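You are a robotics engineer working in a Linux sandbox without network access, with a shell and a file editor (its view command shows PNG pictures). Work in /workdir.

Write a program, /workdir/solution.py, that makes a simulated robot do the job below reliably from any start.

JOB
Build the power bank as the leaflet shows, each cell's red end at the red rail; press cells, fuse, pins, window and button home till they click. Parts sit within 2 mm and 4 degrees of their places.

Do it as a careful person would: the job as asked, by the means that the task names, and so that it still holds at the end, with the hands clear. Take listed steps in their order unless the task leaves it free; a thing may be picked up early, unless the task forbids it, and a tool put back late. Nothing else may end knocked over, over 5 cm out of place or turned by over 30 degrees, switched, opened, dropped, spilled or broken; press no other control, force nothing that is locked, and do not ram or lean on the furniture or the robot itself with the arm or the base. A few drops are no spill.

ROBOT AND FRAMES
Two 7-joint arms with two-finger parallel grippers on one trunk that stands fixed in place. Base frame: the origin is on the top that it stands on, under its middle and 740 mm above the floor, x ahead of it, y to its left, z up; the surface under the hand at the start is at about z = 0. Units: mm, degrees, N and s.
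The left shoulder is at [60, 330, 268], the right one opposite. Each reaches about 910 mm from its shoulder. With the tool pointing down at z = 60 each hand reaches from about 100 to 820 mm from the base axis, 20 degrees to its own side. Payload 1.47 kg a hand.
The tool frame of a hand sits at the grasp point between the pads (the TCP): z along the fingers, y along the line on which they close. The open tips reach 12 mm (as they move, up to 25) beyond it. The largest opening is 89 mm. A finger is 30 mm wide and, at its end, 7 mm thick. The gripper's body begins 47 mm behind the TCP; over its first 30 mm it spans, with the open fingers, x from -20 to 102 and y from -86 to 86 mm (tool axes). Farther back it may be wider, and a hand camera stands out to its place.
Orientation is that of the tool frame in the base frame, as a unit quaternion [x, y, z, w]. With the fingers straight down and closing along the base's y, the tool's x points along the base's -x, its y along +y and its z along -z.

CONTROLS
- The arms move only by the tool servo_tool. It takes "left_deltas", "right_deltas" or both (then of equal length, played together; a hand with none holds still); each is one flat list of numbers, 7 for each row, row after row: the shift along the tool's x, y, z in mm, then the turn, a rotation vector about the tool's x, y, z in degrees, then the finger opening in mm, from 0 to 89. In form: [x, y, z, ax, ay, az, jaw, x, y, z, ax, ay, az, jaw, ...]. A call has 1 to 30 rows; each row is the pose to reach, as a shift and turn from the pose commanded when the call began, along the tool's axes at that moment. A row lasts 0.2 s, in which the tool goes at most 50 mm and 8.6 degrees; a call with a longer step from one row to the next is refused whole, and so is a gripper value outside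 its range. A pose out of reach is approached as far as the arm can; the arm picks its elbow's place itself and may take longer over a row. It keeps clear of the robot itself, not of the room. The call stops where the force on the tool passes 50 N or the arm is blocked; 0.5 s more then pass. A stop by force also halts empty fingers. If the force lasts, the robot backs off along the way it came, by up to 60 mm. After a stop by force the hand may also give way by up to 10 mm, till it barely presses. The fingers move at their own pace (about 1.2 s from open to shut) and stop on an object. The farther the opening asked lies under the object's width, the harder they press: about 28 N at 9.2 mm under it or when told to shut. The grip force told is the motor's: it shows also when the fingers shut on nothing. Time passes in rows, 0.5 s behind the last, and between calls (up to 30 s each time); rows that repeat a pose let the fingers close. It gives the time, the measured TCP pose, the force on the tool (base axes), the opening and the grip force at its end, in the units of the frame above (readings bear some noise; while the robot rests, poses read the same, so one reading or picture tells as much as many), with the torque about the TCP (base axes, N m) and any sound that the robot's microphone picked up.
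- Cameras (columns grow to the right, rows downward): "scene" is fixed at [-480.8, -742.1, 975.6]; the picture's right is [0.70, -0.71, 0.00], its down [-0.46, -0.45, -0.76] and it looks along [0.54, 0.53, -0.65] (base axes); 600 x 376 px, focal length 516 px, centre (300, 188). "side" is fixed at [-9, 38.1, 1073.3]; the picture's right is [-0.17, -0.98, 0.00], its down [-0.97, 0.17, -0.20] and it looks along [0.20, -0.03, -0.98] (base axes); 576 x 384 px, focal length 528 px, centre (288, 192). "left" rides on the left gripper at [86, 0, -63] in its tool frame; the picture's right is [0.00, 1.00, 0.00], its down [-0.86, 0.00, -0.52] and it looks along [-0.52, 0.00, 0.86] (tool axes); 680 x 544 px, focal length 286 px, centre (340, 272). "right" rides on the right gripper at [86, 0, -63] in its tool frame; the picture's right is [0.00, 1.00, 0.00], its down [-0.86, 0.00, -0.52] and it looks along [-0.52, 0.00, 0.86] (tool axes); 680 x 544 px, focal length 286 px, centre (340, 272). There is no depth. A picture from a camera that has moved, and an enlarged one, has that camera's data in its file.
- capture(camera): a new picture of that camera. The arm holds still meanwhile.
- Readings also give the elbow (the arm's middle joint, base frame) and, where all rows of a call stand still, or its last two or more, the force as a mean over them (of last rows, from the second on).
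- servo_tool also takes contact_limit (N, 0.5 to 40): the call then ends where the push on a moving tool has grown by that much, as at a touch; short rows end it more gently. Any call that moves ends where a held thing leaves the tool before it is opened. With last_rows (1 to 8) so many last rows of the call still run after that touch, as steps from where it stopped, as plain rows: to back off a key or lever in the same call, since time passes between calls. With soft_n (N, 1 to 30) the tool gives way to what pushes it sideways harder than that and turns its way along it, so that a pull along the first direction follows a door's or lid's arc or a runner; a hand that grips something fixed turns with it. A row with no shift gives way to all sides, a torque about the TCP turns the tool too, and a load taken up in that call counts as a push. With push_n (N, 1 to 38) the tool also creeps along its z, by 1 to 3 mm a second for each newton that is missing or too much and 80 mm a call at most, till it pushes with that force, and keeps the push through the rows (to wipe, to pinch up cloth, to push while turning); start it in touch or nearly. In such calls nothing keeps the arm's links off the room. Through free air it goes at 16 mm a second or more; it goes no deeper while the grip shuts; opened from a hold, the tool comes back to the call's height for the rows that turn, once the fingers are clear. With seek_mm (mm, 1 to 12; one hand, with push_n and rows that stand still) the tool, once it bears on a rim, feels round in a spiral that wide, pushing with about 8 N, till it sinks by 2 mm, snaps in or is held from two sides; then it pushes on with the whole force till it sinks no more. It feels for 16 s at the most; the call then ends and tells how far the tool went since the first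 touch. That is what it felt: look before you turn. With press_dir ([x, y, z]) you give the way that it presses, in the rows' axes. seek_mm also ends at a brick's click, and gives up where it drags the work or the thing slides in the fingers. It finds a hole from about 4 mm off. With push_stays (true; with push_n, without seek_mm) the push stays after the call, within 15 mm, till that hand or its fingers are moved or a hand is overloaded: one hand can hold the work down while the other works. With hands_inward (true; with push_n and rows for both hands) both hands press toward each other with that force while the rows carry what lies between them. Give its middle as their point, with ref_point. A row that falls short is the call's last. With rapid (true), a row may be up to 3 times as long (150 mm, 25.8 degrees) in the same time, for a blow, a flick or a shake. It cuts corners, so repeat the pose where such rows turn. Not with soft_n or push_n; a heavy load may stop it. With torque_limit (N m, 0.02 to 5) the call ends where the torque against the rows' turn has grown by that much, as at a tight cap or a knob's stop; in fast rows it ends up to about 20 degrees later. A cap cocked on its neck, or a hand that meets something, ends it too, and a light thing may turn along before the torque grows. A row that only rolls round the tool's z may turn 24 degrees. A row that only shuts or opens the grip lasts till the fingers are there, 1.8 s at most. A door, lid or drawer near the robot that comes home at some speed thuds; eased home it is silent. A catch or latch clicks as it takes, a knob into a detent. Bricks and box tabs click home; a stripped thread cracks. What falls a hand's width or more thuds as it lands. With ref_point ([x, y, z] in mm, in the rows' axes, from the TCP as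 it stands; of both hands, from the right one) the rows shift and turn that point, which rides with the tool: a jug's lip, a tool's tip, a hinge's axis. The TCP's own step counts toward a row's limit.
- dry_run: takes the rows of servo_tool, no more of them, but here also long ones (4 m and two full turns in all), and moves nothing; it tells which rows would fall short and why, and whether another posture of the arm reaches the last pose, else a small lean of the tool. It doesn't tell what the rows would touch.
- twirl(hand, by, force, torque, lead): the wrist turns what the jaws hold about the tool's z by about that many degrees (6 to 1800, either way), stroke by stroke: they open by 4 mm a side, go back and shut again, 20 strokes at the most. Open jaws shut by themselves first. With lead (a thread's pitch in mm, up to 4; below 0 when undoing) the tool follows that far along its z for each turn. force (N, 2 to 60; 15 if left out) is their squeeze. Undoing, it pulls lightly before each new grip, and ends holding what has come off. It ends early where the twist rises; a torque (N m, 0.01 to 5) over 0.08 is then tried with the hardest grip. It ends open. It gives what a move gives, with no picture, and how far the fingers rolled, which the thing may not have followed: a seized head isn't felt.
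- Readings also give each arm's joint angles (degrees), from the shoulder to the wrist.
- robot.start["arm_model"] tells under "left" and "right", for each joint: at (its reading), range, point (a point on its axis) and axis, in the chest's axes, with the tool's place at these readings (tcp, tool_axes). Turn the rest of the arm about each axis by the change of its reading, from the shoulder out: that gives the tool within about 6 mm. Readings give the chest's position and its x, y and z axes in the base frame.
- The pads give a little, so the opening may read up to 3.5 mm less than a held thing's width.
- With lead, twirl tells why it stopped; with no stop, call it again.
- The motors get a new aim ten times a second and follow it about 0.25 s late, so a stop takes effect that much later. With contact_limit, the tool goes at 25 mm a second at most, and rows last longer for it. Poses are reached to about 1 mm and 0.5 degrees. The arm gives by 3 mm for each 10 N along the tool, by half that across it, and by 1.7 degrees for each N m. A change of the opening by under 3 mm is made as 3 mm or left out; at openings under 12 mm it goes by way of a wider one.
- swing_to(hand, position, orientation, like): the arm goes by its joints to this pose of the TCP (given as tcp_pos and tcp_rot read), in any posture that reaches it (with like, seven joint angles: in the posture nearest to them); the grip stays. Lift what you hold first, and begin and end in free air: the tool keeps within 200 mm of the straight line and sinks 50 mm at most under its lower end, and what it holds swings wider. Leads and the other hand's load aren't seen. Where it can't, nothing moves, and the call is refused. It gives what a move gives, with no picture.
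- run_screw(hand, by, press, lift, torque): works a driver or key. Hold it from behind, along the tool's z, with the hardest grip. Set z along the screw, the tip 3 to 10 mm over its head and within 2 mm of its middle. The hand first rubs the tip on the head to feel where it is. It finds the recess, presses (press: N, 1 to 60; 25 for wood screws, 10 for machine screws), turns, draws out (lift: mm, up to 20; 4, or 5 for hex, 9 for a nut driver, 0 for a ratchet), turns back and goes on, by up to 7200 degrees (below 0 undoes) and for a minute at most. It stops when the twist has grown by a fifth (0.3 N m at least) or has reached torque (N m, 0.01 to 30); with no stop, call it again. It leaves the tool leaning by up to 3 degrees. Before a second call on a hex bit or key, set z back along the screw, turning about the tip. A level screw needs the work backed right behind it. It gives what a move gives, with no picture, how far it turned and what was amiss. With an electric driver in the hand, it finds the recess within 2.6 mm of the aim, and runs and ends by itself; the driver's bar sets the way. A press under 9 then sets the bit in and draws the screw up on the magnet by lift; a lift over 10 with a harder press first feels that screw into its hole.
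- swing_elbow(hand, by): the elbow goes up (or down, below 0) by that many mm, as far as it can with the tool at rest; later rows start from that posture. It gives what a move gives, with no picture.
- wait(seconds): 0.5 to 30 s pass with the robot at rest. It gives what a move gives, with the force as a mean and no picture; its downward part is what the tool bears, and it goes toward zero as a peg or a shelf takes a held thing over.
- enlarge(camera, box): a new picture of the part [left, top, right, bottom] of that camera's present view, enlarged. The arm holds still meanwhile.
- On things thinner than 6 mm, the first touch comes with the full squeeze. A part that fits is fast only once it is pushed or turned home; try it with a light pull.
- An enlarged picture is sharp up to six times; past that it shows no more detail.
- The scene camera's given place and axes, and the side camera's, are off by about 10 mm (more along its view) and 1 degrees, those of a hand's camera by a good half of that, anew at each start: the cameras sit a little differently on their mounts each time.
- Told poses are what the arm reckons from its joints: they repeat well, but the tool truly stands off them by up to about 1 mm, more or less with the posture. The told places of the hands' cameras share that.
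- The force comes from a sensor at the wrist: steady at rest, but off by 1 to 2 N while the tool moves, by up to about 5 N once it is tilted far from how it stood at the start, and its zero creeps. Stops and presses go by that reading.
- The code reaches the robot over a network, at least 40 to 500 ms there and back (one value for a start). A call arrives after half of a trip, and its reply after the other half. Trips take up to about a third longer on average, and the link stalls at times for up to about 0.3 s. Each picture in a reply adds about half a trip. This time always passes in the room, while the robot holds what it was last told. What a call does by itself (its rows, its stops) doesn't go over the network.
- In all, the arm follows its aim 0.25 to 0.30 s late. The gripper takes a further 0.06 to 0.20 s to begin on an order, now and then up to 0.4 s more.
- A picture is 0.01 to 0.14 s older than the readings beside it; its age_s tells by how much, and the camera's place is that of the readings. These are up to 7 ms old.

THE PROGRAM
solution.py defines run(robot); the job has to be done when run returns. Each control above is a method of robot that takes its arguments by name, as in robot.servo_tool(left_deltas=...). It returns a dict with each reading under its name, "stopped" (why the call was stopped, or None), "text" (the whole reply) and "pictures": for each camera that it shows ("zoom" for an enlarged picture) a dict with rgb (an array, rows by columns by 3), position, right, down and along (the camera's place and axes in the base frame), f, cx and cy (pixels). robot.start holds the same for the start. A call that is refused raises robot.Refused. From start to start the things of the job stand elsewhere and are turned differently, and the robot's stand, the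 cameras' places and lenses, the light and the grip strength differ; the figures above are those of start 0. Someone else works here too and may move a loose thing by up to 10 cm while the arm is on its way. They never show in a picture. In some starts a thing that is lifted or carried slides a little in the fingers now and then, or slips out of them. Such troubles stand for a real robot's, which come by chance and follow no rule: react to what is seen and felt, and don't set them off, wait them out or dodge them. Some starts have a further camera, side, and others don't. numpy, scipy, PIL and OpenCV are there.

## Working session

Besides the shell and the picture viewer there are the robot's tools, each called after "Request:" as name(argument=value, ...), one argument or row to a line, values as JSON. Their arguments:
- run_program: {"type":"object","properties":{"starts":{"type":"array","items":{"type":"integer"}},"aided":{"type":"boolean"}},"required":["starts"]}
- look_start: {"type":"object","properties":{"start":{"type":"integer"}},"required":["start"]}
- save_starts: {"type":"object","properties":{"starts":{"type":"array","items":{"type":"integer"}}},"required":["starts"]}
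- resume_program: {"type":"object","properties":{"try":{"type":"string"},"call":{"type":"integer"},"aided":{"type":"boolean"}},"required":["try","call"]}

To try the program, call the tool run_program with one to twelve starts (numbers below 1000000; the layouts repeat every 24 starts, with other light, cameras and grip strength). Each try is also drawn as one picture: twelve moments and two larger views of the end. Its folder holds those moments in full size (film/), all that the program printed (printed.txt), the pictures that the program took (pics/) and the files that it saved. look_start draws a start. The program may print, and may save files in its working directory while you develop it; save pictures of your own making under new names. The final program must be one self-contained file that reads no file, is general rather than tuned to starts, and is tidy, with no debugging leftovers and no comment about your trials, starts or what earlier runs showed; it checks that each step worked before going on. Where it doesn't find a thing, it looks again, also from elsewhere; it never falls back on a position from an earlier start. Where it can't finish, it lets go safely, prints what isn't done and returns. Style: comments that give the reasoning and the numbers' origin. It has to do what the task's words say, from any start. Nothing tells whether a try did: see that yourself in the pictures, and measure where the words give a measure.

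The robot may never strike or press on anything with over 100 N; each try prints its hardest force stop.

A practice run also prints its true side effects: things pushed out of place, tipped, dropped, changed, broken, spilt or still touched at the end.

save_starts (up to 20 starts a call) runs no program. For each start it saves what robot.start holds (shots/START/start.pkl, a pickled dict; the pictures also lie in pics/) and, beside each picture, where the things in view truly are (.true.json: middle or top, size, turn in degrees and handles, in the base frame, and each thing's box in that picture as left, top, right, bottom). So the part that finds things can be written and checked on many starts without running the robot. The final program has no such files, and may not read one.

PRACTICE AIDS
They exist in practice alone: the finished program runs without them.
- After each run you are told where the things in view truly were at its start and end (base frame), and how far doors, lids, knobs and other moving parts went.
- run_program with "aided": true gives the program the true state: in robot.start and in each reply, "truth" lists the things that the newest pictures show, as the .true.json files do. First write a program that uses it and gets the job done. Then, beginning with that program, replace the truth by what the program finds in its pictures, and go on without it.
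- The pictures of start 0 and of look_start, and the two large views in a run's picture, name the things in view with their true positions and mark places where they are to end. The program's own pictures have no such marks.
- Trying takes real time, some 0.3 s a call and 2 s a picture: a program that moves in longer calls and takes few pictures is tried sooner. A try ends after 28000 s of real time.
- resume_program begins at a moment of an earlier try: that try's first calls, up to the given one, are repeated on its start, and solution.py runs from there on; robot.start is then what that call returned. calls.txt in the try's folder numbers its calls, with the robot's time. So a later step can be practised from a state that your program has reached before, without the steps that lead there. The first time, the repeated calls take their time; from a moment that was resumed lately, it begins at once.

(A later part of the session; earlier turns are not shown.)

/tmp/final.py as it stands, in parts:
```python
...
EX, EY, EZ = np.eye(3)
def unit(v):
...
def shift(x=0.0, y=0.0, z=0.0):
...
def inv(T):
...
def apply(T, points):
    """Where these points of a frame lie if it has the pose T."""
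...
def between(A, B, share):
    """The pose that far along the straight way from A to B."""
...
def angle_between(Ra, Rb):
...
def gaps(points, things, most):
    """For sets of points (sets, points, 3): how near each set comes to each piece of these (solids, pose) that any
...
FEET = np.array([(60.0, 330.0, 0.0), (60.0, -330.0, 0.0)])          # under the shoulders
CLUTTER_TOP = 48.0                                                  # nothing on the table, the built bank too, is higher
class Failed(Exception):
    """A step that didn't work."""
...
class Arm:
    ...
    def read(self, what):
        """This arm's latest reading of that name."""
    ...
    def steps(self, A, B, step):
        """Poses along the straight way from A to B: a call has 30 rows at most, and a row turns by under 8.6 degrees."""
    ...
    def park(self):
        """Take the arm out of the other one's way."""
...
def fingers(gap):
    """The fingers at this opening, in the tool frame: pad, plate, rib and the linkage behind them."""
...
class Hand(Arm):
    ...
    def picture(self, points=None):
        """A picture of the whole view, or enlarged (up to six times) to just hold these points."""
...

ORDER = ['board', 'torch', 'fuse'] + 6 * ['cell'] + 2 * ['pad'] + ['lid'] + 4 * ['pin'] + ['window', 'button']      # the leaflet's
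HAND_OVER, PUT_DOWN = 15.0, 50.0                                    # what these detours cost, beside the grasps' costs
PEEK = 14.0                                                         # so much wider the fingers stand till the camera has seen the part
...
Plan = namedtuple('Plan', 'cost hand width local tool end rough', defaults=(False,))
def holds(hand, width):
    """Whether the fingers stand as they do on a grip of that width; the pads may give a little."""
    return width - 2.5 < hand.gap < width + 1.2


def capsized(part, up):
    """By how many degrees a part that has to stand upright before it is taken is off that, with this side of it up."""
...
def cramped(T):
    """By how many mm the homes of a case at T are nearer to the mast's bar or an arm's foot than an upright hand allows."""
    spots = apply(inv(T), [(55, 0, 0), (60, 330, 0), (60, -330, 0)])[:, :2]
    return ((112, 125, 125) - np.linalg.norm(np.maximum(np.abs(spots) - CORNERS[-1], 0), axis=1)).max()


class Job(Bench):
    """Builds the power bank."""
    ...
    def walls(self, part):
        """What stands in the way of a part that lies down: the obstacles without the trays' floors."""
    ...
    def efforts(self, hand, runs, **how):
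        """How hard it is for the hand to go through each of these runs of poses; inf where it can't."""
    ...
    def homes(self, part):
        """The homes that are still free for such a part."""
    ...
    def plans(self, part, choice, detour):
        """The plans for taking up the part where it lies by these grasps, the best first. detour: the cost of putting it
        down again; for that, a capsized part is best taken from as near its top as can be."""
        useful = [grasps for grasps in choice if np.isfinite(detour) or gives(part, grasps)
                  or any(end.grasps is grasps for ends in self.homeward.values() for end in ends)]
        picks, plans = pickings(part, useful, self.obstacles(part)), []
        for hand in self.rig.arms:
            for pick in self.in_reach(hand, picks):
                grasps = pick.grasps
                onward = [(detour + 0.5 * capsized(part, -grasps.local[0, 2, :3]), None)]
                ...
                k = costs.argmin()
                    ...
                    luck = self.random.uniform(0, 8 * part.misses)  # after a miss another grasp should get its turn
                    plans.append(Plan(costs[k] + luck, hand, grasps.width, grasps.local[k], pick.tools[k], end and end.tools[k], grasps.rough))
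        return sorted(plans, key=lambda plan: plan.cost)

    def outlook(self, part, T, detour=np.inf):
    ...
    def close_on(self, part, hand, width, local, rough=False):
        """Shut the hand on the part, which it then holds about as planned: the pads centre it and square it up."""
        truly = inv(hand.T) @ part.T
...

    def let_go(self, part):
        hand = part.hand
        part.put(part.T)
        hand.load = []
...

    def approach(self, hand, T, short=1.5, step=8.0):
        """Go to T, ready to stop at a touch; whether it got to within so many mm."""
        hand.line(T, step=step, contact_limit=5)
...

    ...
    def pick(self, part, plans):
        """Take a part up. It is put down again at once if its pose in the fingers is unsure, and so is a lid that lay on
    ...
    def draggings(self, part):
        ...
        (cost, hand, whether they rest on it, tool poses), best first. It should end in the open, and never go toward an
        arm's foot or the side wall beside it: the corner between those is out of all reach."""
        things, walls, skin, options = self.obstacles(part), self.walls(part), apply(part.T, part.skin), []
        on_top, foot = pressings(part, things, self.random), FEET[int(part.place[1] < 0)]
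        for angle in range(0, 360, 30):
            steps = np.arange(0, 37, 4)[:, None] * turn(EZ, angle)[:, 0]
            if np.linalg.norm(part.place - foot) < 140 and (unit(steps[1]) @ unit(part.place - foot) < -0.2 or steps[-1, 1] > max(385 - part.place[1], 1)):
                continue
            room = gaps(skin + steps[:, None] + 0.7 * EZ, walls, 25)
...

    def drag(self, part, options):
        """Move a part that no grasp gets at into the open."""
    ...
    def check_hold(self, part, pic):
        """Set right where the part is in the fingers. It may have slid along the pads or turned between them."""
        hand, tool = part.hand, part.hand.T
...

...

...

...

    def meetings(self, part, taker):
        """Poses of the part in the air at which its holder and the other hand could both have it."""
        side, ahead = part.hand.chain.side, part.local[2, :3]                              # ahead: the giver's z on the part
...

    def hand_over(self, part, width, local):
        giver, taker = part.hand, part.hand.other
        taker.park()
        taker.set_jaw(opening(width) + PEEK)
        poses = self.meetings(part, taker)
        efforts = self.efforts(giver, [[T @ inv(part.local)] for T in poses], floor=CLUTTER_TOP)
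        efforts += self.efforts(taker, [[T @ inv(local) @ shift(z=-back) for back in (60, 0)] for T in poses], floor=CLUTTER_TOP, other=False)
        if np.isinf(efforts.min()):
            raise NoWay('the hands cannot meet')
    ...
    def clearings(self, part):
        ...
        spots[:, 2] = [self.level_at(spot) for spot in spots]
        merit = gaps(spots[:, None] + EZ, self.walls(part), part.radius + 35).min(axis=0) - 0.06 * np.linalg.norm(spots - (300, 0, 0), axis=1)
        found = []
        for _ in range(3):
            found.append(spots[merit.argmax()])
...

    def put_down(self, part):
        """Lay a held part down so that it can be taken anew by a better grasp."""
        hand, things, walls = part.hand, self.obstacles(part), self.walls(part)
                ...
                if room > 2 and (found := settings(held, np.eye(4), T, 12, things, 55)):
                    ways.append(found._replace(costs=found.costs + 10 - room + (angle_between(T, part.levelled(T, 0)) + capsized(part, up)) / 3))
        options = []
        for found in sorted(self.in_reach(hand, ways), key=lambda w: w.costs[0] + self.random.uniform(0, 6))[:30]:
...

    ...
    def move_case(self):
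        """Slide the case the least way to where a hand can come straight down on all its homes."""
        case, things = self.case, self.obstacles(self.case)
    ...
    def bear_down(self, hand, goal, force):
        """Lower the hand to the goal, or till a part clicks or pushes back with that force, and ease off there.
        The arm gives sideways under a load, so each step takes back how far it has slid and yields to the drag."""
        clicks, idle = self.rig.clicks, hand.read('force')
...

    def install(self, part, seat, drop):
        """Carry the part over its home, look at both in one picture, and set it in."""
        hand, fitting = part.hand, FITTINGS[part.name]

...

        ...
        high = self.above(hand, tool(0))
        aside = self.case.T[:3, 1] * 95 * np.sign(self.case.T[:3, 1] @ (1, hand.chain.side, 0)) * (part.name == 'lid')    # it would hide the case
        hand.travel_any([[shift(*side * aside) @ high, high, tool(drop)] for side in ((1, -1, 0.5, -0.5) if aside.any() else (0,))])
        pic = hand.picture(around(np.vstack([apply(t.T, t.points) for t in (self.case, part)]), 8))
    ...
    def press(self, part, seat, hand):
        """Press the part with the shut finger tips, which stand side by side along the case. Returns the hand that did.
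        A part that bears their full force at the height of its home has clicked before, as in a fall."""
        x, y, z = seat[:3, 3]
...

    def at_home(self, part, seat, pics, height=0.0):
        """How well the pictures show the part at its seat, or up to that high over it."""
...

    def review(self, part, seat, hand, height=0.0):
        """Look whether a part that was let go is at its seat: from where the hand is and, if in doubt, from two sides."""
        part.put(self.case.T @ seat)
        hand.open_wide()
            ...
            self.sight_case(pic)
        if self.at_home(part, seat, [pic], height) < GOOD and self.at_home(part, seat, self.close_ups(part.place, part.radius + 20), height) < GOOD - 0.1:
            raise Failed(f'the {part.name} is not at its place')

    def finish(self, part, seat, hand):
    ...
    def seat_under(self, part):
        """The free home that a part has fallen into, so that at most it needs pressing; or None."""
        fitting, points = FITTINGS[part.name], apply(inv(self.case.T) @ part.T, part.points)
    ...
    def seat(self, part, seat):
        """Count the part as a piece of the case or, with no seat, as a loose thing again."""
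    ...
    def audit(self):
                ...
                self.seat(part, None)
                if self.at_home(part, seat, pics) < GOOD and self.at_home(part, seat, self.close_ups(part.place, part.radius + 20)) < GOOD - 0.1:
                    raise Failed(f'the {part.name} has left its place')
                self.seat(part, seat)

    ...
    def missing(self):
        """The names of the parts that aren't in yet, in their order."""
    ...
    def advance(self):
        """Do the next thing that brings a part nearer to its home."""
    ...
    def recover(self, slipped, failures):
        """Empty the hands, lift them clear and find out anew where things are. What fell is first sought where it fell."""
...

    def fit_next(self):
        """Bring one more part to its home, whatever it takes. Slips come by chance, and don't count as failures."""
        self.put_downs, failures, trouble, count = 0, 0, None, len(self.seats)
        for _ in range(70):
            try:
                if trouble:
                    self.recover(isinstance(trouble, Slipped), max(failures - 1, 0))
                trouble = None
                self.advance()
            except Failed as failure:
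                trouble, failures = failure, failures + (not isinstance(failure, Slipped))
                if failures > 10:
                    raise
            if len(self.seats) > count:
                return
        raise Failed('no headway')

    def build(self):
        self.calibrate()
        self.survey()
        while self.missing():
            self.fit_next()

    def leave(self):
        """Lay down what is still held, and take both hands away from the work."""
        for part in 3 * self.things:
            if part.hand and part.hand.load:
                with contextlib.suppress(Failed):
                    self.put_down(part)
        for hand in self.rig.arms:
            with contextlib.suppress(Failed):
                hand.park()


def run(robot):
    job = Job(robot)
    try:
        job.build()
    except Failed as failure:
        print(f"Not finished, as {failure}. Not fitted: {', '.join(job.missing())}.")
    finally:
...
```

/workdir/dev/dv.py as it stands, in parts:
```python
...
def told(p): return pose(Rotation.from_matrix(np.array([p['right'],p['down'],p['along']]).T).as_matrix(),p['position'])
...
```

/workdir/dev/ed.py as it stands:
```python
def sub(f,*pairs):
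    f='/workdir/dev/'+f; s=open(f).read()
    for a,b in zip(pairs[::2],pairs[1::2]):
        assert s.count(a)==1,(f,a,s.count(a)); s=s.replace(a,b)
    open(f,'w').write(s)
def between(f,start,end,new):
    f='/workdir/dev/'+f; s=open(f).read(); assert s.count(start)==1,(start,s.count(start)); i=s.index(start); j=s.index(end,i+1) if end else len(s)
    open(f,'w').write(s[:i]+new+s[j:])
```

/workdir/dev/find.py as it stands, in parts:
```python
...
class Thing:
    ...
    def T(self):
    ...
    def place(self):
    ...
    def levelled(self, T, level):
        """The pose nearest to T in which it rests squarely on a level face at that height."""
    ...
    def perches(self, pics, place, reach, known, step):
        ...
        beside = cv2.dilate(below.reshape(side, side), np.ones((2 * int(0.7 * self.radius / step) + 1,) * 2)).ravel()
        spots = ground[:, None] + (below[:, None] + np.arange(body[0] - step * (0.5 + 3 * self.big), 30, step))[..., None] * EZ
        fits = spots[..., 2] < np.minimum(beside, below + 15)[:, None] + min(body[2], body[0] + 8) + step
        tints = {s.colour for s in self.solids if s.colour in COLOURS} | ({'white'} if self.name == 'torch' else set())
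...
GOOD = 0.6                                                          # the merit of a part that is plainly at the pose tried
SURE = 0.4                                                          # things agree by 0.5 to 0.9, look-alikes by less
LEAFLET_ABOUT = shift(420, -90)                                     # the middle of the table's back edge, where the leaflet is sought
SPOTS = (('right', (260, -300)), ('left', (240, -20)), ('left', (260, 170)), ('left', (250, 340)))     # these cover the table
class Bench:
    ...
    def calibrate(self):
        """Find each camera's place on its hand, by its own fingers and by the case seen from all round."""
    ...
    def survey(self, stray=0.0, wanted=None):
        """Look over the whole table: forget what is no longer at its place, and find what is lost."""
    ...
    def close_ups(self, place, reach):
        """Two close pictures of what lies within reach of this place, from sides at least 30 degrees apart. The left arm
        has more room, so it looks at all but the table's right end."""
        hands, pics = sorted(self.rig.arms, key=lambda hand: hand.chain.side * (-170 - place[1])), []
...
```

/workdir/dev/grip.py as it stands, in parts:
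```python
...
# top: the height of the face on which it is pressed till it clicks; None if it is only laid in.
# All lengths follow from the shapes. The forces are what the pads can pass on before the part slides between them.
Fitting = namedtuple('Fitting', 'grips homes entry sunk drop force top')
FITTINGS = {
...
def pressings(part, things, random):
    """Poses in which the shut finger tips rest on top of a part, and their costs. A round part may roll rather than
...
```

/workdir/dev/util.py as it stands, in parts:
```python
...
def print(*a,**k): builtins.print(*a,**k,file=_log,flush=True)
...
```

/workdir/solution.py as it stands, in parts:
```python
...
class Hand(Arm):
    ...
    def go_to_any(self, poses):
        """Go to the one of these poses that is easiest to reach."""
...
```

```bash
cd /workdir/dev; cat > /tmp/e3.py <<'E'
from ed import *
sub('grip.py',"# All lengths follow from the shapes. The forces are what the pads can pass on before the part slides between them.\n",
"# The lengths follow from the shapes. A part that is only laid in needs no more than a touch. The others are pushed as\n# hard as a grip of 28 N can pass on, and what that leaves undone the finger tips do afterwards.\n")
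sub('find.py','''The left arm
        has more room, so it looks at all but the table's right end."""''','''The left hand
        takes them unless the place is at the table's right end; if they can't be had from near, then from farther off."""''',
'''        spots = ground[:, None] + (below[:, None] + np.arange(body[0] - step * (0.5 + 3 * self.big), 30, step))[..., None] * EZ
''','''        spots = ground[:, None] + (below[:, None] + np.arange(body[0] - step * (0.5 + 3 * self.big), 30, step))[..., None] * EZ
''')
sub('job.py',
"ORDER = ['board', 'torch', 'fuse'] + 6 * ['cell'] + 2 * ['pad'] + ['lid'] + 4 * ['pin'] + ['window', 'button']      # the leaflet's\n",
"# The leaflet's order.\nORDER = ['board', 'torch', 'fuse'] + 6 * ['cell'] + 2 * ['pad'] + ['lid'] + 4 * ['pin'] + ['window', 'button']\n",
'''    """Whether the fingers stand as they do on a grip of that width; the pads may give a little."""''',
'''    """Whether the fingers stand as they do on a grip of that width: the pads give, so the opening reads a little less."""''',
'''    """By how many mm the homes of a case at T are nearer to the mast's bar or an arm's foot than an upright hand allows."""''',
'''    """By how many mm the homes of a case at T are nearer to the mast's bar or an arm's foot than an upright hand allows.
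    The distances are their radii and the hand's half width, with the berth that the robot keeps."""''',
'''                    plans.append(Plan(costs[k] + luck, hand, grasps.width, grasps.local[k], pick.tools[k], end and end.tools[k], grasps.rough))
''','''                    plans.append(Plan(costs[k] + luck, hand, grasps.width, grasps.local[k], pick.tools[k],
                                      end and end.tools[k], grasps.rough))
''',
'''        """Shut the hand on the part, which it then holds about as planned: the pads centre it and square it up."""''',
'''        """Shut the hand on the part, which it then holds about as planned: the pads centre it and square it up. A cell pad
        is soft, and only squeezed by 3 mm."""''',
"    def let_go(self, part):\n","    def let_go(self, part):\n        \"\"\"Open the hand just enough to free the part, and lift it clear.\"\"\"\n",
'''        """Go to T, ready to stop at a touch; whether it got to within so many mm."""''',
'''        """Go to T, ready to stop at a touch; whether it got to within so many mm. 5 N is safely over the force's noise."""''',
'''        on_top, foot = pressings(part, things, self.random), FEET[int(part.place[1] < 0)]
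''','''        on_top, foot = pressings(part, things, self.random), FEET[int(part.place[1] < 0)]
        by_foot = np.linalg.norm(part.place - foot) < 140
''',
'''            if np.linalg.norm(part.place - foot) < 140 and (unit(steps[1]) @ unit(part.place - foot) < -0.2 or steps[-1, 1] > max(385 - part.place[1], 1)):
''','''            if by_foot and (unit(steps[1]) @ unit(part.place - foot) < -0.2 or steps[-1, 1] > max(385 - part.place[1], 1)):
''',
'''        arm's foot or the side wall beside it: the corner between those is out of all reach."""''',
'''        arm's foot or the side wall beside it: the corner between those, beyond y = 385, is out of all reach. A drag is 36 mm
        at most, as the part may slip aside and has to be looked at again."""''',
'''        """Set right where the part is in the fingers. It may have slid along the pads or turned between them."""''',
'''        """Set right where the part is in the fingers. It may have slid along the pads or turned between them; one picture
        can't place it well after that, so it counts as slipped if a pose farther off is clearly better."""''',
'''    def meetings(self, part, taker):
        """Poses of the part in the air at which its holder and the other hand could both have it."""''',
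'''    def meetings(self, part):
        """Poses of the part in the air, midway between the arms, at which its holder and the other hand could both have it."""''',
"self.meetings(part, taker)","self.meetings(part)",
"    def hand_over(self, part, width, local):\n","    def hand_over(self, part, width, local):\n        \"\"\"Pass the part to the other hand, which takes it by this grasp.\"\"\"\n",
'''        efforts += self.efforts(taker, [[T @ inv(local) @ shift(z=-back) for back in (60, 0)] for T in poses], floor=CLUTTER_TOP, other=False)
''','''        runs = [[T @ inv(local) @ shift(z=-back) for back in (60, 0)] for T in poses]
        efforts += self.efforts(taker, runs, floor=CLUTTER_TOP, other=False)
''',
'''        merit = gaps(spots[:, None] + EZ, self.walls(part), part.radius + 35).min(axis=0) - 0.06 * np.linalg.norm(spots - (300, 0, 0), axis=1)
        found = []
''','''        room = gaps(spots[:, None] + EZ, self.walls(part), part.radius + 35).min(axis=0)
        merit, found = room - 0.06 * np.linalg.norm(spots - (300, 0, 0), axis=1), []
''',
'''                    ways.append(found._replace(costs=found.costs + 10 - room + (angle_between(T, part.levelled(T, 0)) + capsized(part, up)) / 3))
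''','''                    askew = angle_between(T, part.levelled(T, 0)) + capsized(part, up)
                    ways.append(found._replace(costs=found.costs + 10 - room + askew / 3))
''',
'''        """Lay a held part down so that it can be taken anew by a better grasp."""''',
'''        """Lay a held part down so that it can be taken anew by a better grasp. One that was upside down goes on a flank first."""''',
'''        """Slide the case the least way to where a hand can come straight down on all its homes."""''',
'''        """Slide the case the least way to where a hand can come straight down on all its homes. It turns by 24 degrees at
        most, and keeps off the things round it."""''',
'''        The arm gives sideways under a load, so each step takes back how far it has slid and yields to the drag."""''',
'''        The arm gives sideways under a load, so each step takes back how far it has slid and yields to the drag. At 3 mm
        for 10 N, a step of 1.5 mm adds 5 N."""''',
'''        aside = self.case.T[:3, 1] * 95 * np.sign(self.case.T[:3, 1] @ (1, hand.chain.side, 0)) * (part.name == 'lid')    # it would hide the case
''','''        # The lid would hide the case, so it waits beside it for the first picture.
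        aside = self.case.T[:3, 1] * 95 * np.sign(self.case.T[:3, 1] @ (1, hand.chain.side, 0)) * (part.name == 'lid')
''',
'''        """Carry the part over its home, look at both in one picture, and set it in."""''',
'''        """Carry the part over its home, look at both in one picture, and set it in. If it stops on a rim, it is lifted, looked
        at again and tried a little aside."""''',
'''        A part that bears their full force at the height of its home has clicked before, as in a fall."""''',
'''        Push fits take 30 N at most, so one that bears 32 at the height of its home has clicked before, as in a fall."""''',
'''        if self.at_home(part, seat, [pic], height) < GOOD and self.at_home(part, seat, self.close_ups(part.place, part.radius + 20), height) < GOOD - 0.1:
            raise Failed(f'the {part.name} is not at its place')
''','''        self.confirm(part, seat, [pic], height)
''',
'''    def review(self, part, seat, hand, height=0.0):
        """Look whether a part that was let go is at its seat: from where the hand is and, if in doubt, from two sides."""
''','''    def confirm(self, part, seat, pics, height=0.0):
        """See that the part is at its seat: in these pictures or, if they leave a doubt, in new ones from two sides."""
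        if self.at_home(part, seat, pics, height) < GOOD:
            if self.at_home(part, seat, self.close_ups(part.place, part.radius + 20), height) < GOOD - 0.1:
                raise Failed(f'the {part.name} is not at its place')

    def review(self, part, seat, hand, height=0.0):
        """Look from where the hand is whether a part that was let go is at its seat."""
''',
'''                if self.at_home(part, seat, pics) < GOOD and self.at_home(part, seat, self.close_ups(part.place, part.radius + 20)) < GOOD - 0.1:
                    raise Failed(f'the {part.name} has left its place')
''','''                self.confirm(part, seat, pics)
''',
'''        """The free home that a part has fallen into, so that at most it needs pressing; or None."""''',
'''        """The free home that a part has fallen into, so that at most it needs pressing; or None. One that is only laid in
        must be within 1.7 mm, which is safely inside the job's 2; pressing centres the others."""''')
between('job.py',"    def fit_next(self):",None,'''    def fit_next(self):
        """Bring one more part to its home. That takes two steps if all goes well; it is given up after 70, or after ten
        failures. Slips come by chance, and don't count as such."""
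        self.put_downs, failures, trouble, count = 0, 0, None, len(self.seats)
        for _ in range(70):
            try:
                if trouble:
                    self.recover(isinstance(trouble, Slipped), max(failures - 1, 0))
                trouble = None
                self.advance()
            except (Failed, ValueError) as failure:                 # the latter: a fit or a choice had nothing to go on
                trouble, failures = failure, failures + (not isinstance(failure, Slipped))
                if failures > 10:
                    raise
                print(f'Looking again, as {failure}.')
                print('SLIPPED' if isinstance(failure, Slipped) else 'FAILED', failure, self.rig.calls)  #DEV
                if isinstance(failure, ValueError): print(__import__('traceback').format_exc())  #DEV
            if len(self.seats) > count:
                return
        raise Failed('there is no headway')

    def build(self):
        """Do the whole job, or raise Failed."""
        self.calibrate()
        self.survey()
        while names := self.missing():
            self.fit_next()
            print(f'Fitted: {names[0]}; {len(self.missing())} to go.')

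    def lower(self, part):
        """Lower a held part straight down till it or the hand touches something, and let go."""
        self.approach(part.hand, shift(z=-apply(part.T, part.points)[:, 2].min()) @ part.hand.aim)
        self.let_go(part)

    def leave(self):
        """Lay down what is still held, at a free spot if there is a way, and take both hands away from the work."""
        for part in self.things:
            for lay_down in (self.put_down, self.put_down, self.lower):
                if part.hand and part.hand.load:
                    with contextlib.suppress(Failed, ValueError):
                        lay_down(part)
        for hand in self.rig.arms:
            with contextlib.suppress(Failed, ValueError):
                hand.park()


def run(robot):
    """Build the power bank. Whatever stops the work, the hands let go and leave, and what is left undone is told."""
    job = Job(robot)
    try:
        job.build()
    except Exception as failure:
        print(f"Not finished, as {failure}. Not fitted: {', '.join(job.missing())}.")
    job.leave()
''')
E
PYTHONPATH=$PYTHONPATH:. python3 /tmp/e3.py; cd ..; python3 dev/mkfinal.py /tmp/final.py; python3 dev/lint.py /tmp/final.py; awk 'length>140{print FILENAME":"FNR": "$0}' /tmp/final.py
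cat > /tmp/astdiff.py <<'E'
import ast,sys,difflib
def norm(f):
    t=ast.parse(open(f).read())
    for n in ast.walk(t):
        if isinstance(n,(ast.FunctionDef,ast.ClassDef,ast.Module)) and ast.get_docstring(n) and len(n.body)>1: n.body=n.body[1:]
    return ast.unparse(t).split('\n')
for l in difflib.unified_diff(norm(sys.argv[1]),norm(sys.argv[2]),n=0,lineterm=''):
    if not l.startswith('@@'): print(l[:170])
E
python3 /tmp/astdiff.py /tmp/final0.py /tmp/final.py
```

```text
lines 2656 long [(1440, 144), (1544, 147), (1662, 143)]
unused ['_']
undefined set()
no doc ['unit', 'pose', 'shift', 'inv', 'distance', 'angle_between', 'pose_of', 'eye', 'inside', 'T', 'q', 'gap', 'enlarged', 'T', 'place', 'rim', 'direct', 'judged', 'tool']
self attrs never set set()
/tmp/final.py:1440:         return self.case.local is not None and (np.abs(apply(inv(self.case.T), points)[..., :2]) < np.add((104, 41), margin)).all(axis=-1).any()
/tmp/final.py:1544:                     hand.go_to_any([T for T in views if all(unit((T @ hand.mount)[:3, 3] - place) @ unit(pic.eye - place) < 0.86 for pic in pics)])
/tmp/final.py:1662:         points += [(half, z) for z in np.arange(end - corner - 4, end - back, -4)] + [(x, end) for x in np.arange(1.7, half - corner - 1, 3.5)]
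--- 
+++ 
+import cv2
-import cv2
+from scipy.spatial import ConvexHull
-
-    def rays(self, pixels):
-        d = (np.asarray(pixels, float) - self.centre) / self.f
-        return np.concatenate([d, np.ones(d.shape[:-1] + (1,))], axis=-1) @ self.T[:3, :3].T
-
-    def on_level(self, pixels, z):
-        d = self.rays(pixels)
-        return self.eye + d * ((z - self.eye[2]) / np.minimum(d[..., 2], -1e-06))[..., None]
+        self.known = None
-    def __init__(self, robot, kind=Arm):
+    def __init__(self, robot, kind):
+        if control == 'dry_run':
+            return reply
-    return [box((x - a, x + a), (y - b, y + b), (4, top - 0.1)), box((x - a, x + a), (y - b, y + b), (top - 0.1, top), 'white', corner=min(a, b) / 4)]
-PARTS_TRAY = tray(115, 125) + sum([stand(-71.5, -45 + 45 * k, 10, 10, 16) for k in range(4)] + [stand(-71.5, -90, 13, 13, 9), stand(-19.5, -90, 12, 12, 9), stand(-19.5, 
-LID_TRAY = tray(113, 112) + sum([stand(x, 40 * a, 12, 3, 11) for x in (-75, -30) for a in SIDES], [])
+    sides = ((x - a, x + a), (y - b, y + b))
+    return [box(*sides, (4, top - 0.1)), box(*sides, (top - 0.1, top), 'white', corner=min(a, b) / 4)]
+PARTS_TRAY = sum([stand(-71.5, -45 + 45 * k, 10, 10, 16) for k in range(4)] + [stand(-71.5, -90, 13, 13, 9), stand(-19.5, -90, 12, 12, 9), stand(-19.5, -35, 12, 12, 12)]
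+LID_TRAY = sum([stand(x, 40 * a, 12, 3, 11) for x in (-75, -30) for a in SIDES], tray(113, 112))
-    def enlarged(self, box):
-        return self.rig.call('enlarge', camera=self.name, box=[int(round(v)) for v in box])['pictures']['zoom']
+    def enlarged(self, bounds):
+        return self.rig.call('enlarge', camera=self.name, box=[int(round(v)) for v in bounds])['pictures']['zoom']
-            shown = (front < depth_to([*known, *pic.screens], pic.eye, rays)) & pic.inside(pic.project(pic.eye + rays))
-            marked, plain = (shown & (sample(pic.like(colour), pic.project(pic.eye + rays)[None])[0] > 0.5) for colour in MARKINGS[self.name])
+            pixels = pic.project(pic.eye + rays)
+            shown = (front < depth_to([*known, *pic.screens], pic.eye, rays)) & pic.inside(pixels)
+            marked, plain = (shown & (sample(pic.like(colour), pixels[None])[0] > 0.5) for colour in MARKINGS[self.name])
+LEAFLET_ABOUT = shift(420, -90)
-        self.leaflet, self.leaflet_score = (shift(420, -90), 0.0)
+        self.leaflet, self.leaflet_score = (LEAFLET_ABOUT, 0.0)
-        poses = [shift(420, -90) @ spin(EZ, a) for a in np.arange(-7, 7.1, 0.5)]
+        poses = [LEAFLET_ABOUT @ spin(EZ, a) for a in np.arange(-7, 7.1, 0.5)]
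-                    continue
-                T, share = fit(thing.solids, thing.T, pics, stiffness((2, 2, 0.5), (0.05, 0.05, 0.5) if thing.big else 5), screens=self.known(thing))
+                prior = stiffness((2, 2, 0.5), (0.05, 0.05, 0.5) if thing.big else 5)
+                T, share = fit(thing.solids, thing.T, pics, prior, screens=self.known(thing))
-        widths = 2 * np.ceil((high - low) / 2) * (inner_low - low < 1.5) * (high - inner_high < 1.5)
+        square = (inner_low - low < 1.5) & (high - inner_high < 1.5)
+        widths = 2 * np.ceil((high - low) / 2) * square
-    changes = [shift(*1.5 * a * across) for a in SIDES] + [shift(z=-1.5)] + [shift(*body) @ spin(EZ, 12 * a) @ shift(*-body) for a in SIDES]
+    changes = [shift(*1.5 * a * across) for a in SIDES] + [shift(z=-1.5)]
+    changes += [shift(*body) @ spin(EZ, 12 * a) @ shift(*-body) for a in SIDES]
+        by_foot = np.linalg.norm(part.place - foot) < 140
-            if np.linalg.norm(part.place - foot) < 140 and (unit(steps[1]) @ unit(part.place - foot) < -0.2 or steps[-1, 1] > max(385 - part.place[1], 1)):
+            if by_foot and (unit(steps[1]) @ unit(part.place - foot) < -0.2 or steps[-1, 1] > max(385 - part.place[1], 1)):
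-    def meetings(self, part, taker):
+    def meetings(self, part):
-        poses = self.meetings(part, taker)
+        poses = self.meetings(part)
-        efforts += self.efforts(taker, [[T @ inv(local) @ shift(z=-back) for back in (60, 0)] for T in poses], floor=CLUTTER_TOP, other=False)
+        runs = [[T @ inv(local) @ shift(z=-back) for back in (60, 0)] for T in poses]
+        efforts += self.efforts(taker, runs, floor=CLUTTER_TOP, other=False)
-        merit = gaps(spots[:, None] + EZ, self.walls(part), part.radius + 35).min(axis=0) - 0.06 * np.linalg.norm(spots - (300, 0, 0), axis=1)
-        found = []
+        room = gaps(spots[:, None] + EZ, self.walls(part), part.radius + 35).min(axis=0)
+        merit, found = (room - 0.06 * np.linalg.norm(spots - (300, 0, 0), axis=1), [])
-                    ways.append(found._replace(costs=found.costs + 10 - room + (angle_between(T, part.levelled(T, 0)) + capsized(part, up)) / 3))
+                    askew = angle_between(T, part.levelled(T, 0)) + capsized(part, up)
+                    ways.append(found._replace(costs=found.costs + 10 - room + askew / 3))
+    def confirm(self, part, seat, pics, height=0.0):
+        if self.at_home(part, seat, pics, height) < GOOD:
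+            if self.at_home(part, seat, self.close_ups(part.place, part.radius + 20), height) < GOOD - 0.1:
+                raise Failed(f'the {part.name} is not at its place')
+
-        if self.at_home(part, seat, [pic], height) < GOOD and self.at_home(part, seat, self.close_ups(part.place, part.radius + 20), height) < GOOD - 0.1:
-            raise Failed(f'the {part.name} is not at its place')
+        self.confirm(part, seat, [pic], height)
-                if self.at_home(part, seat, pics) < GOOD and self.at_home(part, seat, self.close_ups(part.place, part.radius + 20)) < GOOD - 0.1:
-                    raise Failed(f'the {part.name} has left its place')
+                self.confirm(part, seat, pics)
-            except Failed as failure:
+            except (Failed, ValueError) as failure:
+                print(f'Looking again, as {failure}.')
-        raise Failed('no headway')
+        raise Failed('there is no headway')
-        while self.missing():
+        while (names := self.missing()):
+            print(f'Fitted: {names[0]}; {len(self.missing())} to go.')
+
+    def lower(self, part):
+        self.approach(part.hand, shift(z=-apply(part.T, part.points)[:, 2].min()) @ part.hand.aim)
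+        self.let_go(part)
-        for part in 3 * self.things:
-            if part.hand and part.hand.load:
-                with contextlib.suppress(Failed):
-                    self.put_down(part)
+        for part in self.things:
+            for lay_down in (self.put_down, self.put_down, self.lower):
+                if part.hand and part.hand.load:
+                    with contextlib.suppress(Failed, ValueError):
+                        lay_down(part)
-            with contextlib.suppress(Failed):
+            with contextlib.suppress(Failed, ValueError):
-    except Failed as failure:
+    except Exception as failure:
-    finally:
-        job.leave()
+    job.leave()
```

```bash
cd /workdir/dev; cat > /tmp/e4.py <<'E'
from ed import *
sub('find.py',"# the middle of the table's back edge, where the leaflet is sought","# the middle of the strip in which the leaflet is sought",
'''        return self.case.local is not None and (np.abs(apply(inv(self.case.T), points)[..., :2]) < np.add((104, 41), margin)).all(axis=-1).any()
''','''        half = np.add((104, 41), margin)
        return self.case.local is not None and (np.abs(apply(inv(self.case.T), points)[..., :2]) < half).all(axis=-1).any()
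''',
'''                    hand.go_to_any([T for T in views if all(unit((T @ hand.mount)[:3, 3] - place) @ unit(pic.eye - place) < 0.86 for pic in pics)])
''','''                    hand.go_to_any([T for T in views
                                    if all(unit((T @ hand.mount)[:3, 3] - place) @ unit(pic.eye - place) < 0.86 for pic in pics)])
''')
sub('grip.py','''        points += [(half, z) for z in np.arange(end - corner - 4, end - back, -4)] + [(x, end) for x in np.arange(1.7, half - corner - 1, 3.5)]
''','''        points += [(half, z) for z in np.arange(end - corner - 4, end - back, -4)]
        points += [(x, end) for x in np.arange(1.7, half - corner - 1, 3.5)]
''')
E
PYTHONPATH=$PYTHONPATH:. python3 /tmp/e4.py; cd ..; python3 dev/mkfinal.py; python3 dev/lint.py solution.py; python3 -c "import solution"; rm -rf __pycache__; grep -n "print(" solution.py; mkdir -p finals; cp solution.py finals/v1.py
```

```text
lines 2659 long []
unused ['_']
undefined set()
no doc ['unit', 'pose', 'shift', 'inv', 'distance', 'angle_between', 'pose_of', 'eye', 'inside', 'T', 'q', 'gap', 'enlarged', 'T', 'place', 'rim', 'direct', 'judged', 'tool']
self attrs never set set()
2621:                print(f'Looking again, as {failure}.')
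2632:            print(f'Fitted: {names[0]}; {len(self.missing())} to go.')
2657:        print(f"Not finished, as {failure}. Not fitted: {', '.join(job.missing())}.")
```

Request:
run_program(
  starts=[90,100,101,102,103,104],
)

```text
start 90: the program ran to its end; ended at 1764 s after 1179 calls; force stops 0; side effects: none; picture: runs/047_start90/film.png
truly, at the start (base frame, mm): power bank case middle [170.0, -85.0, 13.0], turned -7.0 degrees; socket board middle [236.0, 256.0, 12.0], turned -44.0 degrees; torch module middle [187.0, 347.0, 8.0], turned 105.0 degrees; cell pad middle [228.0, -312.0, 14.0], turned -90.0 degrees; cell pad middle [183.0, -312.0, 14.0], turned -90.0 degrees; power bank lid middle [310.0, -312.0, 18.0], turned -90.0 degrees; flat fuse middle [214.0, 135.0, 7.0], turned -101.0 degrees; round cell middle [313.0, 275.0, 14.0], turned -90.0 degrees; round cell middle [323.0, 344.0, 9.0], turned -34.0 degrees; round cell middle [313.0, 203.0, 14.0], turned -90.0 degrees; round cell middle [313.0, 167.0, 14.0], turned -90.0 degrees; round cell middle [313.0, 131.0, 14.0], turned 90.0 degrees; round cell middle [313.0, 95.0, 14.0], turned -90.0 degrees; corner pin middle [127.0, 169.0, 7.0], turned 50.0 degrees; corner pin middle [255.0, 347.0, 7.0], turned 105.0 degrees; corner pin middle [212.0, 275.0, 11.0], turned 91.0 degrees
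truly, at the end (base frame, mm): power bank case middle [243.0, -119.0, 13.0], turned -8.0 degrees; socket board middle [308.0, -146.0, 11.0], turned -8.0 degrees; torch module middle [314.0, -105.0, 11.0], turned -8.0 degrees; cell pad middle [229.0, -97.0, 25.0], turned 172.0 degrees; cell pad middle [224.0, -137.0, 25.0], turned -8.0 degrees; power bank lid middle [243.0, -119.0, 26.0], turned -8.0 degrees; flat fuse middle [311.0, -121.0, 14.0], turned 171.0 degrees; round cell middle [238.0, -119.0, 13.0], turned -9.0 degrees; round cell middle [172.0, -109.0, 13.0], turned -9.0 degrees; round cell middle [216.0, -115.0, 13.0], turned -8.0 degrees; round cell middle [194.0, -112.0, 12.0], turned -9.0 degrees; round cell middle [281.0, -125.0, 12.0], turned -9.0 degrees; round cell middle [259.0, -122.0, 12.0], turned -9.0 degrees; corner pin middle [143.0, -133.0, 16.0], turned 164.0 degrees; corner pin middle [342.0, -106.0, 16.0], turned -17.0 degrees; corner pin middle [152.0, -77.0, 16.0], turned 131.0 degrees
Fitted: board; 17 to go.
Fitted: torch; 16 to go.
Looking again, as the fuse has slid in the fingers.
Looking again, as the right hand missed the fuse.
Fitted: fuse; 15 to go.
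Fitted: cell; 14 to go.
Fitted: cell; 13 to go.
Fitted: cell; 12 to go.
Fitted: cell; 11 to go.
Fitted: cell; 10 to go.
Fitted: cell; 9 to go.
Fitted: pad; 8 to go.
Fitted: pad; 7 to go.
Fitted: lid; 6 to go.
Fitted: pin; 5 to go.
Fitted: pin; 4 to go.
Fitted: pin; 3 to go.
Fitted: pin; 2 to go.
Fitted: window; 1 to go.
Fitted: button; 0 to go.

start 100: the program ran to its end; ended at 1905 s after 1057 calls; force stops 0; side effects: none; picture: runs/047_start100/film.png
truly, at the start (base frame, mm): power bank case middle [200.0, -73.0, 13.0], turned -91.0 degrees; socket board middle [385.0, 387.0, 8.0], turned -53.0 degrees; torch module middle [238.0, 210.0, 12.0], turned -90.0 degrees; cell pad middle [228.0, -312.0, 14.0], turned -90.0 degrees; cell pad middle [183.0, -312.0, 14.0], turned -90.0 degrees; power bank lid middle [310.0, -312.0, 18.0], turned -90.0 degrees; flat fuse middle [197.0, 162.0, 7.0], turned -39.0 degrees; round cell middle [252.0, 407.0, 9.0], turned 126.0 degrees; round cell middle [313.0, 239.0, 14.0], turned 90.0 degrees; round cell middle [313.0, 203.0, 14.0], turned -90.0 degrees; round cell middle [313.0, 167.0, 14.0], turned -90.0 degrees; round cell middle [313.0, 131.0, 14.0], turned 90.0 degrees; round cell middle [313.0, 95.0, 14.0], turned -90.0 degrees; corner pin middle [137.0, 194.0, 9.0], turned 155.0 degrees; corner pin middle [195.0, 293.0, 11.0], turned -106.0 degrees; corner pin middle [336.0, 343.0, 7.0], turned 158.0 degrees
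truly, at the end (base frame, mm): power bank case middle [196.0, -64.0, 13.0], turned -92.0 degrees; socket board middle [177.0, -132.0, 11.0], turned -92.0 degrees; torch module middle [219.0, -133.0, 11.0], turned -92.0 degrees; cell pad middle [216.0, -48.0, 24.0], turned 89.0 degrees; cell pad middle [176.0, -47.0, 24.0], turned -92.0 degrees; power bank lid middle [195.0, -64.0, 26.0], turned -92.0 degrees; flat fuse middle [202.0, -132.0, 14.0], turned -91.0 degrees; round cell middle [198.0, 8.0, 12.0], turned -91.0 degrees; round cell middle [196.0, -59.0, 12.0], turned -92.0 degrees; round cell middle [196.0, -37.0, 12.0], turned -91.0 degrees; round cell middle [197.0, -14.0, 12.0], turned -91.0 degrees; round cell middle [195.0, -103.0, 13.0], turned -92.0 degrees; round cell middle [195.0, -81.0, 12.0], turned -91.0 degrees; corner pin middle [165.0, -160.0, 16.0], turned -53.0 degrees; corner pin middle [226.0, 32.0, 16.0], turned -148.0 degrees; corner pin middle [170.0, 33.0, 16.0], turned -92.0 degrees
Looking again, as the board has slid in the fingers.
Fitted: board; 17 to go.
Fitted: torch; 16 to go.
Fitted: fuse; 15 to go.
Fitted: cell; 14 to go.
Fitted: cell; 13 to go.
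Fitted: cell; 12 to go.
Fitted: cell; 11 to go.
Fitted: cell; 10 to go.
Fitted: cell; 9 to go.
Fitted: pad; 8 to go.
Fitted: pad; 7 to go.
Fitted: lid; 6 to go.
Fitted: pin; 5 to go.
Fitted: pin; 4 to go.
Fitted: pin; 3 to go.
Fitted: pin; 2 to go.
Fitted: window; 1 to go.
Fitted: button; 0 to go.

start 101: the program ran to its end; ended at 1615 s after 1047 calls; force stops 0; side effects: none; picture: runs/047_start101/film.png
truly, at the start (base frame, mm): power bank case middle [191.0, -70.0, 13.0], turned -90.0 degrees; socket board middle [375.0, 376.0, 8.0], turned 36.0 degrees; torch module middle [243.0, 208.0, 12.0], turned -90.0 degrees; cell pad middle [228.0, -312.0, 14.0], turned -90.0 degrees; cell pad middle [183.0, -312.0, 14.0], turned -90.0 degrees; power bank lid middle [310.0, -312.0, 18.0], turned -90.0 degrees; flat fuse middle [243.0, 148.0, 15.0], turned -90.0 degrees; round cell middle [194.0, 423.0, 9.0], turned 151.0 degrees; round cell middle [357.0, 266.0, 13.0], turned -11.0 degrees; round cell middle [318.0, 201.0, 14.0], turned -90.0 degrees; round cell middle [318.0, 165.0, 14.0], turned -90.0 degrees; round cell middle [318.0, 129.0, 14.0], turned 90.0 degrees; round cell middle [318.0, 93.0, 14.0], turned -90.0 degrees; corner pin middle [332.0, 327.0, 7.0], turned -29.0 degrees; corner pin middle [202.0, 359.0, 7.0], turned -8.0 degrees; corner pin middle [287.0, 257.0, 11.0], turned -120.0 degrees
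truly, at the end (base frame, mm): power bank case middle [217.0, -70.0, 13.0], turned -91.0 degrees; torch module middle [240.0, -138.0, 11.0], turned -91.0 degrees; cell pad middle [237.0, -54.0, 25.0], turned 89.0 degrees; cell pad middle [197.0, -53.0, 25.0], turned -91.0 degrees; power bank lid middle [217.0, -69.0, 26.0], turned -91.0 degrees; round cell middle [217.0, 2.0, 12.0], turned -91.0 degrees; round cell middle [217.0, -42.0, 13.0], turned -90.0 degrees; round cell middle [217.0, -20.0, 12.0], turned -91.0 degrees; round cell middle [217.0, -64.0, 12.0], turned -90.0 degrees; round cell middle [216.0, -86.0, 13.0], turned -90.0 degrees; corner pin middle [245.0, 27.0, 16.0], turned 100.0 degrees; corner pin middle [189.0, 27.0, 16.0], turned -81.0 degrees; corner pin middle [187.0, -166.0, 16.0], turned -86.0 degrees; corner pin middle [244.0, -166.0, 15.0], turned -124.0 degrees; display window middle [198.0, -137.0, 31.0], turned -1.0 degrees; button cap middle [234.0, -137.0, 31.0], turned -150.0 degrees
Fitted: board; 17 to go.
Fitted: torch; 16 to go.
Fitted: fuse; 15 to go.
Fitted: cell; 14 to go.
Fitted: cell; 13 to go.
Fitted: cell; 12 to go.
Fitted: cell; 11 to go.
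Fitted: cell; 10 to go.
Fitted: cell; 9 to go.
Fitted: pad; 8 to go.
Fitted: pad; 7 to go.
Fitted: lid; 6 to go.
Fitted: pin; 5 to go.
Fitted: pin; 4 to go.
Fitted: pin; 3 to go.
Fitted: pin; 2 to go.
Fitted: window; 1 to go.
Fitted: button; 0 to go.

start 102: the program ran to its end; ended at 1872 s after 1223 calls; force stops 0; side effects: none; picture: runs/047_start102/film.png
truly, at the start (base frame, mm): power bank case middle [179.0, -65.0, 13.0], turned 91.0 degrees; socket board middle [234.0, 407.0, 8.0], turned -142.0 degrees; torch module middle [384.0, 318.0, 9.0], turned -103.0 degrees; cell pad middle [228.0, -312.0, 14.0], turned -90.0 degrees; cell pad middle [183.0, -312.0, 14.0], turned -90.0 degrees; power bank lid middle [310.0, -312.0, 18.0], turned -90.0 degrees; flat fuse middle [266.0, 157.0, 7.0], turned -72.0 degrees; round cell middle [313.0, 275.0, 14.0], turned -90.0 degrees; round cell middle [308.0, 381.0, 9.0], turned -38.0 degrees; round cell middle [313.0, 203.0, 14.0], turned -90.0 degrees; round cell middle [313.0, 167.0, 14.0], turned -90.0 degrees; round cell middle [401.0, 144.0, 9.0], turned -171.0 degrees; round cell middle [313.0, 95.0, 14.0], turned -90.0 degrees; corner pin middle [142.0, 379.0, 7.0], turned 118.0 degrees; corner pin middle [203.0, 204.0, 11.0], turned 20.0 degrees; corner pin middle [159.0, 229.0, 11.0], turned -42.0 degrees
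truly, at the end (base frame, mm): power bank case middle [212.0, -84.0, 13.0], turned 92.0 degrees; socket board middle [227.0, -15.0, 11.0], turned 91.0 degrees; torch module middle [186.0, -16.0, 11.0], turned 92.0 degrees; cell pad middle [193.0, -100.0, 25.0], turned 92.0 degrees; cell pad middle [233.0, -100.0, 25.0], turned -88.0 degrees; power bank lid middle [212.0, -84.0, 26.0], turned 92.0 degrees; flat fuse middle [203.0, -16.0, 14.0], turned 92.0 degrees; round cell middle [212.0, -67.0, 13.0], turned 92.0 degrees; round cell middle [214.0, -133.0, 13.0], turned 92.0 degrees; round cell middle [211.0, -45.0, 13.0], turned 91.0 degrees; round cell middle [213.0, -89.0, 12.0], turned 92.0 degrees; round cell middle [214.0, -156.0, 13.0], turned -89.0 degrees; round cell middle [213.0, -111.0, 13.0], turned 92.0 degrees; corner pin middle [187.0, -181.0, 16.0], turned -99.0 degrees; corner pin middle [238.0, 14.0, 17.0], turned -77.0 degrees; corner pin middle [243.0, -179.0, 16.0], turned 20.0 degrees
Fitted: board; 17 to go.
Fitted: torch; 16 to go.
Fitted: fuse; 15 to go.
Fitted: cell; 14 to go.
Fitted: cell; 13 to go.
Fitted: cell; 12 to go.
Fitted: cell; 11 to go.
Fitted: cell; 10 to go.
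Fitted: cell; 9 to go.
Fitted: pad; 8 to go.
Fitted: pad; 7 to go.
Fitted: lid; 6 to go.
Looking again, as the fingers met something at the pin.
Fitted: pin; 5 to go.
Fitted: pin; 4 to go.
Fitted: pin; 3 to go.
Fitted: pin; 2 to go.
Fitted: window; 1 to go.
Fitted: button; 0 to go.

start 103: the program ran to its end; ended at 1855 s after 1270 calls; force stops 0; side effects: none; picture: runs/047_start103/film.png
truly, at the start (base frame, mm): power bank case middle [174.0, -76.0, 13.0], turned -91.0 degrees; socket board middle [185.0, 380.0, 8.0], turned -158.0 degrees; torch module middle [254.0, 371.0, 8.0], turned -162.0 degrees; cell pad middle [228.0, -312.0, 14.0], turned -90.0 degrees; cell pad middle [183.0, -312.0, 14.0], turned -90.0 degrees; power bank lid middle [310.0, -312.0, 18.0], turned -90.0 degrees; flat fuse middle [273.0, -1.0, 3.0], turned 44.0 degrees; round cell middle [269.0, 295.0, 13.0], turned -94.0 degrees; round cell middle [313.0, 239.0, 14.0], turned 90.0 degrees; round cell middle [313.0, 203.0, 14.0], turned -90.0 degrees; round cell middle [313.0, 167.0, 14.0], turned -90.0 degrees; round cell middle [313.0, 131.0, 14.0], turned 90.0 degrees; round cell middle [313.0, 95.0, 14.0], turned -90.0 degrees; corner pin middle [211.0, 257.0, 11.0], turned 143.0 degrees; corner pin middle [303.0, 357.0, 7.0], turned 114.0 degrees; corner pin middle [253.0, 246.0, 11.0], turned 76.0 degrees
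truly, at the end (base frame, mm): power bank case middle [210.0, -57.0, 13.0], turned -92.0 degrees; socket board middle [191.0, -125.0, 11.0], turned -92.0 degrees; torch module middle [232.0, -126.0, 11.0], turned -92.0 degrees; cell pad middle [230.0, -41.0, 25.0], turned 88.0 degrees; cell pad middle [190.0, -40.0, 25.0], turned -92.0 degrees; power bank lid middle [209.0, -57.0, 26.0], turned -92.0 degrees; flat fuse middle [216.0, -125.0, 14.0], turned 89.0 degrees; round cell middle [209.0, -74.0, 13.0], turned -92.0 degrees; round cell middle [211.0, -7.0, 12.0], turned -91.0 degrees; round cell middle [212.0, 15.0, 13.0], turned -92.0 degrees; round cell middle [210.0, -30.0, 12.0], turned -91.0 degrees; round cell middle [210.0, -52.0, 12.0], turned -91.0 degrees; round cell middle [208.0, -96.0, 12.0], turned -91.0 degrees; corner pin middle [179.0, -153.0, 16.0], turned -80.0 degrees; corner pin middle [240.0, 39.0, 16.0], turned 89.0 degrees; corner pin middle [235.0, -154.0, 16.0], turned -80.0 degrees
Fitted: board; 17 to go.
Fitted: torch; 16 to go.
Looking again, as the left hand has lost its part.
Looking again, as no fuse is to be seen.
Looking again, as no fuse is to be seen.
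Fitted: fuse; 15 to go.
Fitted: cell; 14 to go.
Fitted: cell; 13 to go.
Fitted: cell; 12 to go.
Fitted: cell; 11 to go.
Fitted: cell; 10 to go.
Looking again, as the left hand has lost its part.
Fitted: cell; 9 to go.
Fitted: pad; 8 to go.
Fitted: pad; 7 to go.
Fitted: lid; 6 to go.
Fitted: pin; 5 to go.
Fitted: pin; 4 to go.
Fitted: pin; 3 to go.
Fitted: pin; 2 to go.
Fitted: window; 1 to go.
Fitted: button; 0 to go.

start 104: the program ran to its end; ended at 1881 s after 1203 calls; force stops 0; side effects: none; picture: runs/047_start104/film.png
truly, at the start (base frame, mm): power bank case middle [173.0, -72.0, 13.0], turned 111.0 degrees; socket board middle [243.0, 191.0, 12.0], turned 110.0 degrees; torch module middle [154.0, 349.0, 8.0], turned -47.0 degrees; cell pad middle [228.0, -312.0, 14.0], turned -90.0 degrees; cell pad middle [183.0, -312.0, 14.0], turned -90.0 degrees; power bank lid middle [310.0, -312.0, 18.0], turned -90.0 degrees; flat fuse middle [213.0, 104.0, 7.0], turned -34.0 degrees; round cell middle [280.0, 368.0, 9.0], turned 166.0 degrees; round cell middle [299.0, 257.0, 14.0], turned 90.0 degrees; round cell middle [313.0, 203.0, 14.0], turned -90.0 degrees; round cell middle [313.0, 167.0, 14.0], turned -90.0 degrees; round cell middle [313.0, 131.0, 14.0], turned 90.0 degrees; round cell middle [313.0, 95.0, 14.0], turned -90.0 degrees; corner pin middle [251.0, 296.0, 11.0], turned -147.0 degrees; corner pin middle [390.0, 266.0, 7.0], turned 70.0 degrees; corner pin middle [367.0, 188.0, 11.0], turned -122.0 degrees
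truly, at the end (base frame, mm): power bank case middle [225.0, -74.0, 13.0], turned 102.0 degrees; socket board middle [229.0, -4.0, 11.0], turned 102.0 degrees; torch module middle [187.0, -12.0, 11.0], turned 101.0 degrees; cell pad middle [209.0, -94.0, 25.0], turned 101.0 degrees; cell pad middle [249.0, -87.0, 25.0], turned -78.0 degrees; power bank lid middle [225.0, -74.0, 26.0], turned 102.0 degrees; flat fuse middle [204.0, -9.0, 14.0], turned 101.0 degrees; round cell middle [240.0, -144.0, 13.0], turned 101.0 degrees; round cell middle [218.0, -36.0, 13.0], turned -75.0 degrees; round cell middle [222.0, -57.0, 13.0], turned 101.0 degrees; round cell middle [235.0, -123.0, 13.0], turned 102.0 degrees; round cell middle [231.0, -101.0, 13.0], turned 102.0 degrees; round cell middle [227.0, -79.0, 13.0], turned 101.0 degrees; corner pin middle [179.0, 15.0, 16.0], turned 112.0 degrees; corner pin middle [217.0, -174.0, 16.0], turned 105.0 degrees; corner pin middle [272.0, -163.0, 16.0], turned 91.0 degrees
Looking again, as the fingers met something at the board.
Fitted: board; 17 to go.
Fitted: torch; 16 to go.
Fitted: fuse; 15 to go.
Fitted: cell; 14 to go.
Fitted: cell; 13 to go.
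Fitted: cell; 12 to go.
Fitted: cell; 11 to go.
Fitted: cell; 10 to go.
Looking again, as the left hand has lost its part.
Fitted: cell; 9 to go.
Fitted: pad; 8 to go.
Fitted: pad; 7 to go.
Looking again, as the fingers met something at the lid.
Fitted: lid; 6 to go.
Fitted: pin; 5 to go.
Fitted: pin; 4 to go.
Fitted: pin; 3 to go.
Fitted: pin; 2 to go.
Fitted: window; 1 to go.
Fitted: button; 0 to go.
```

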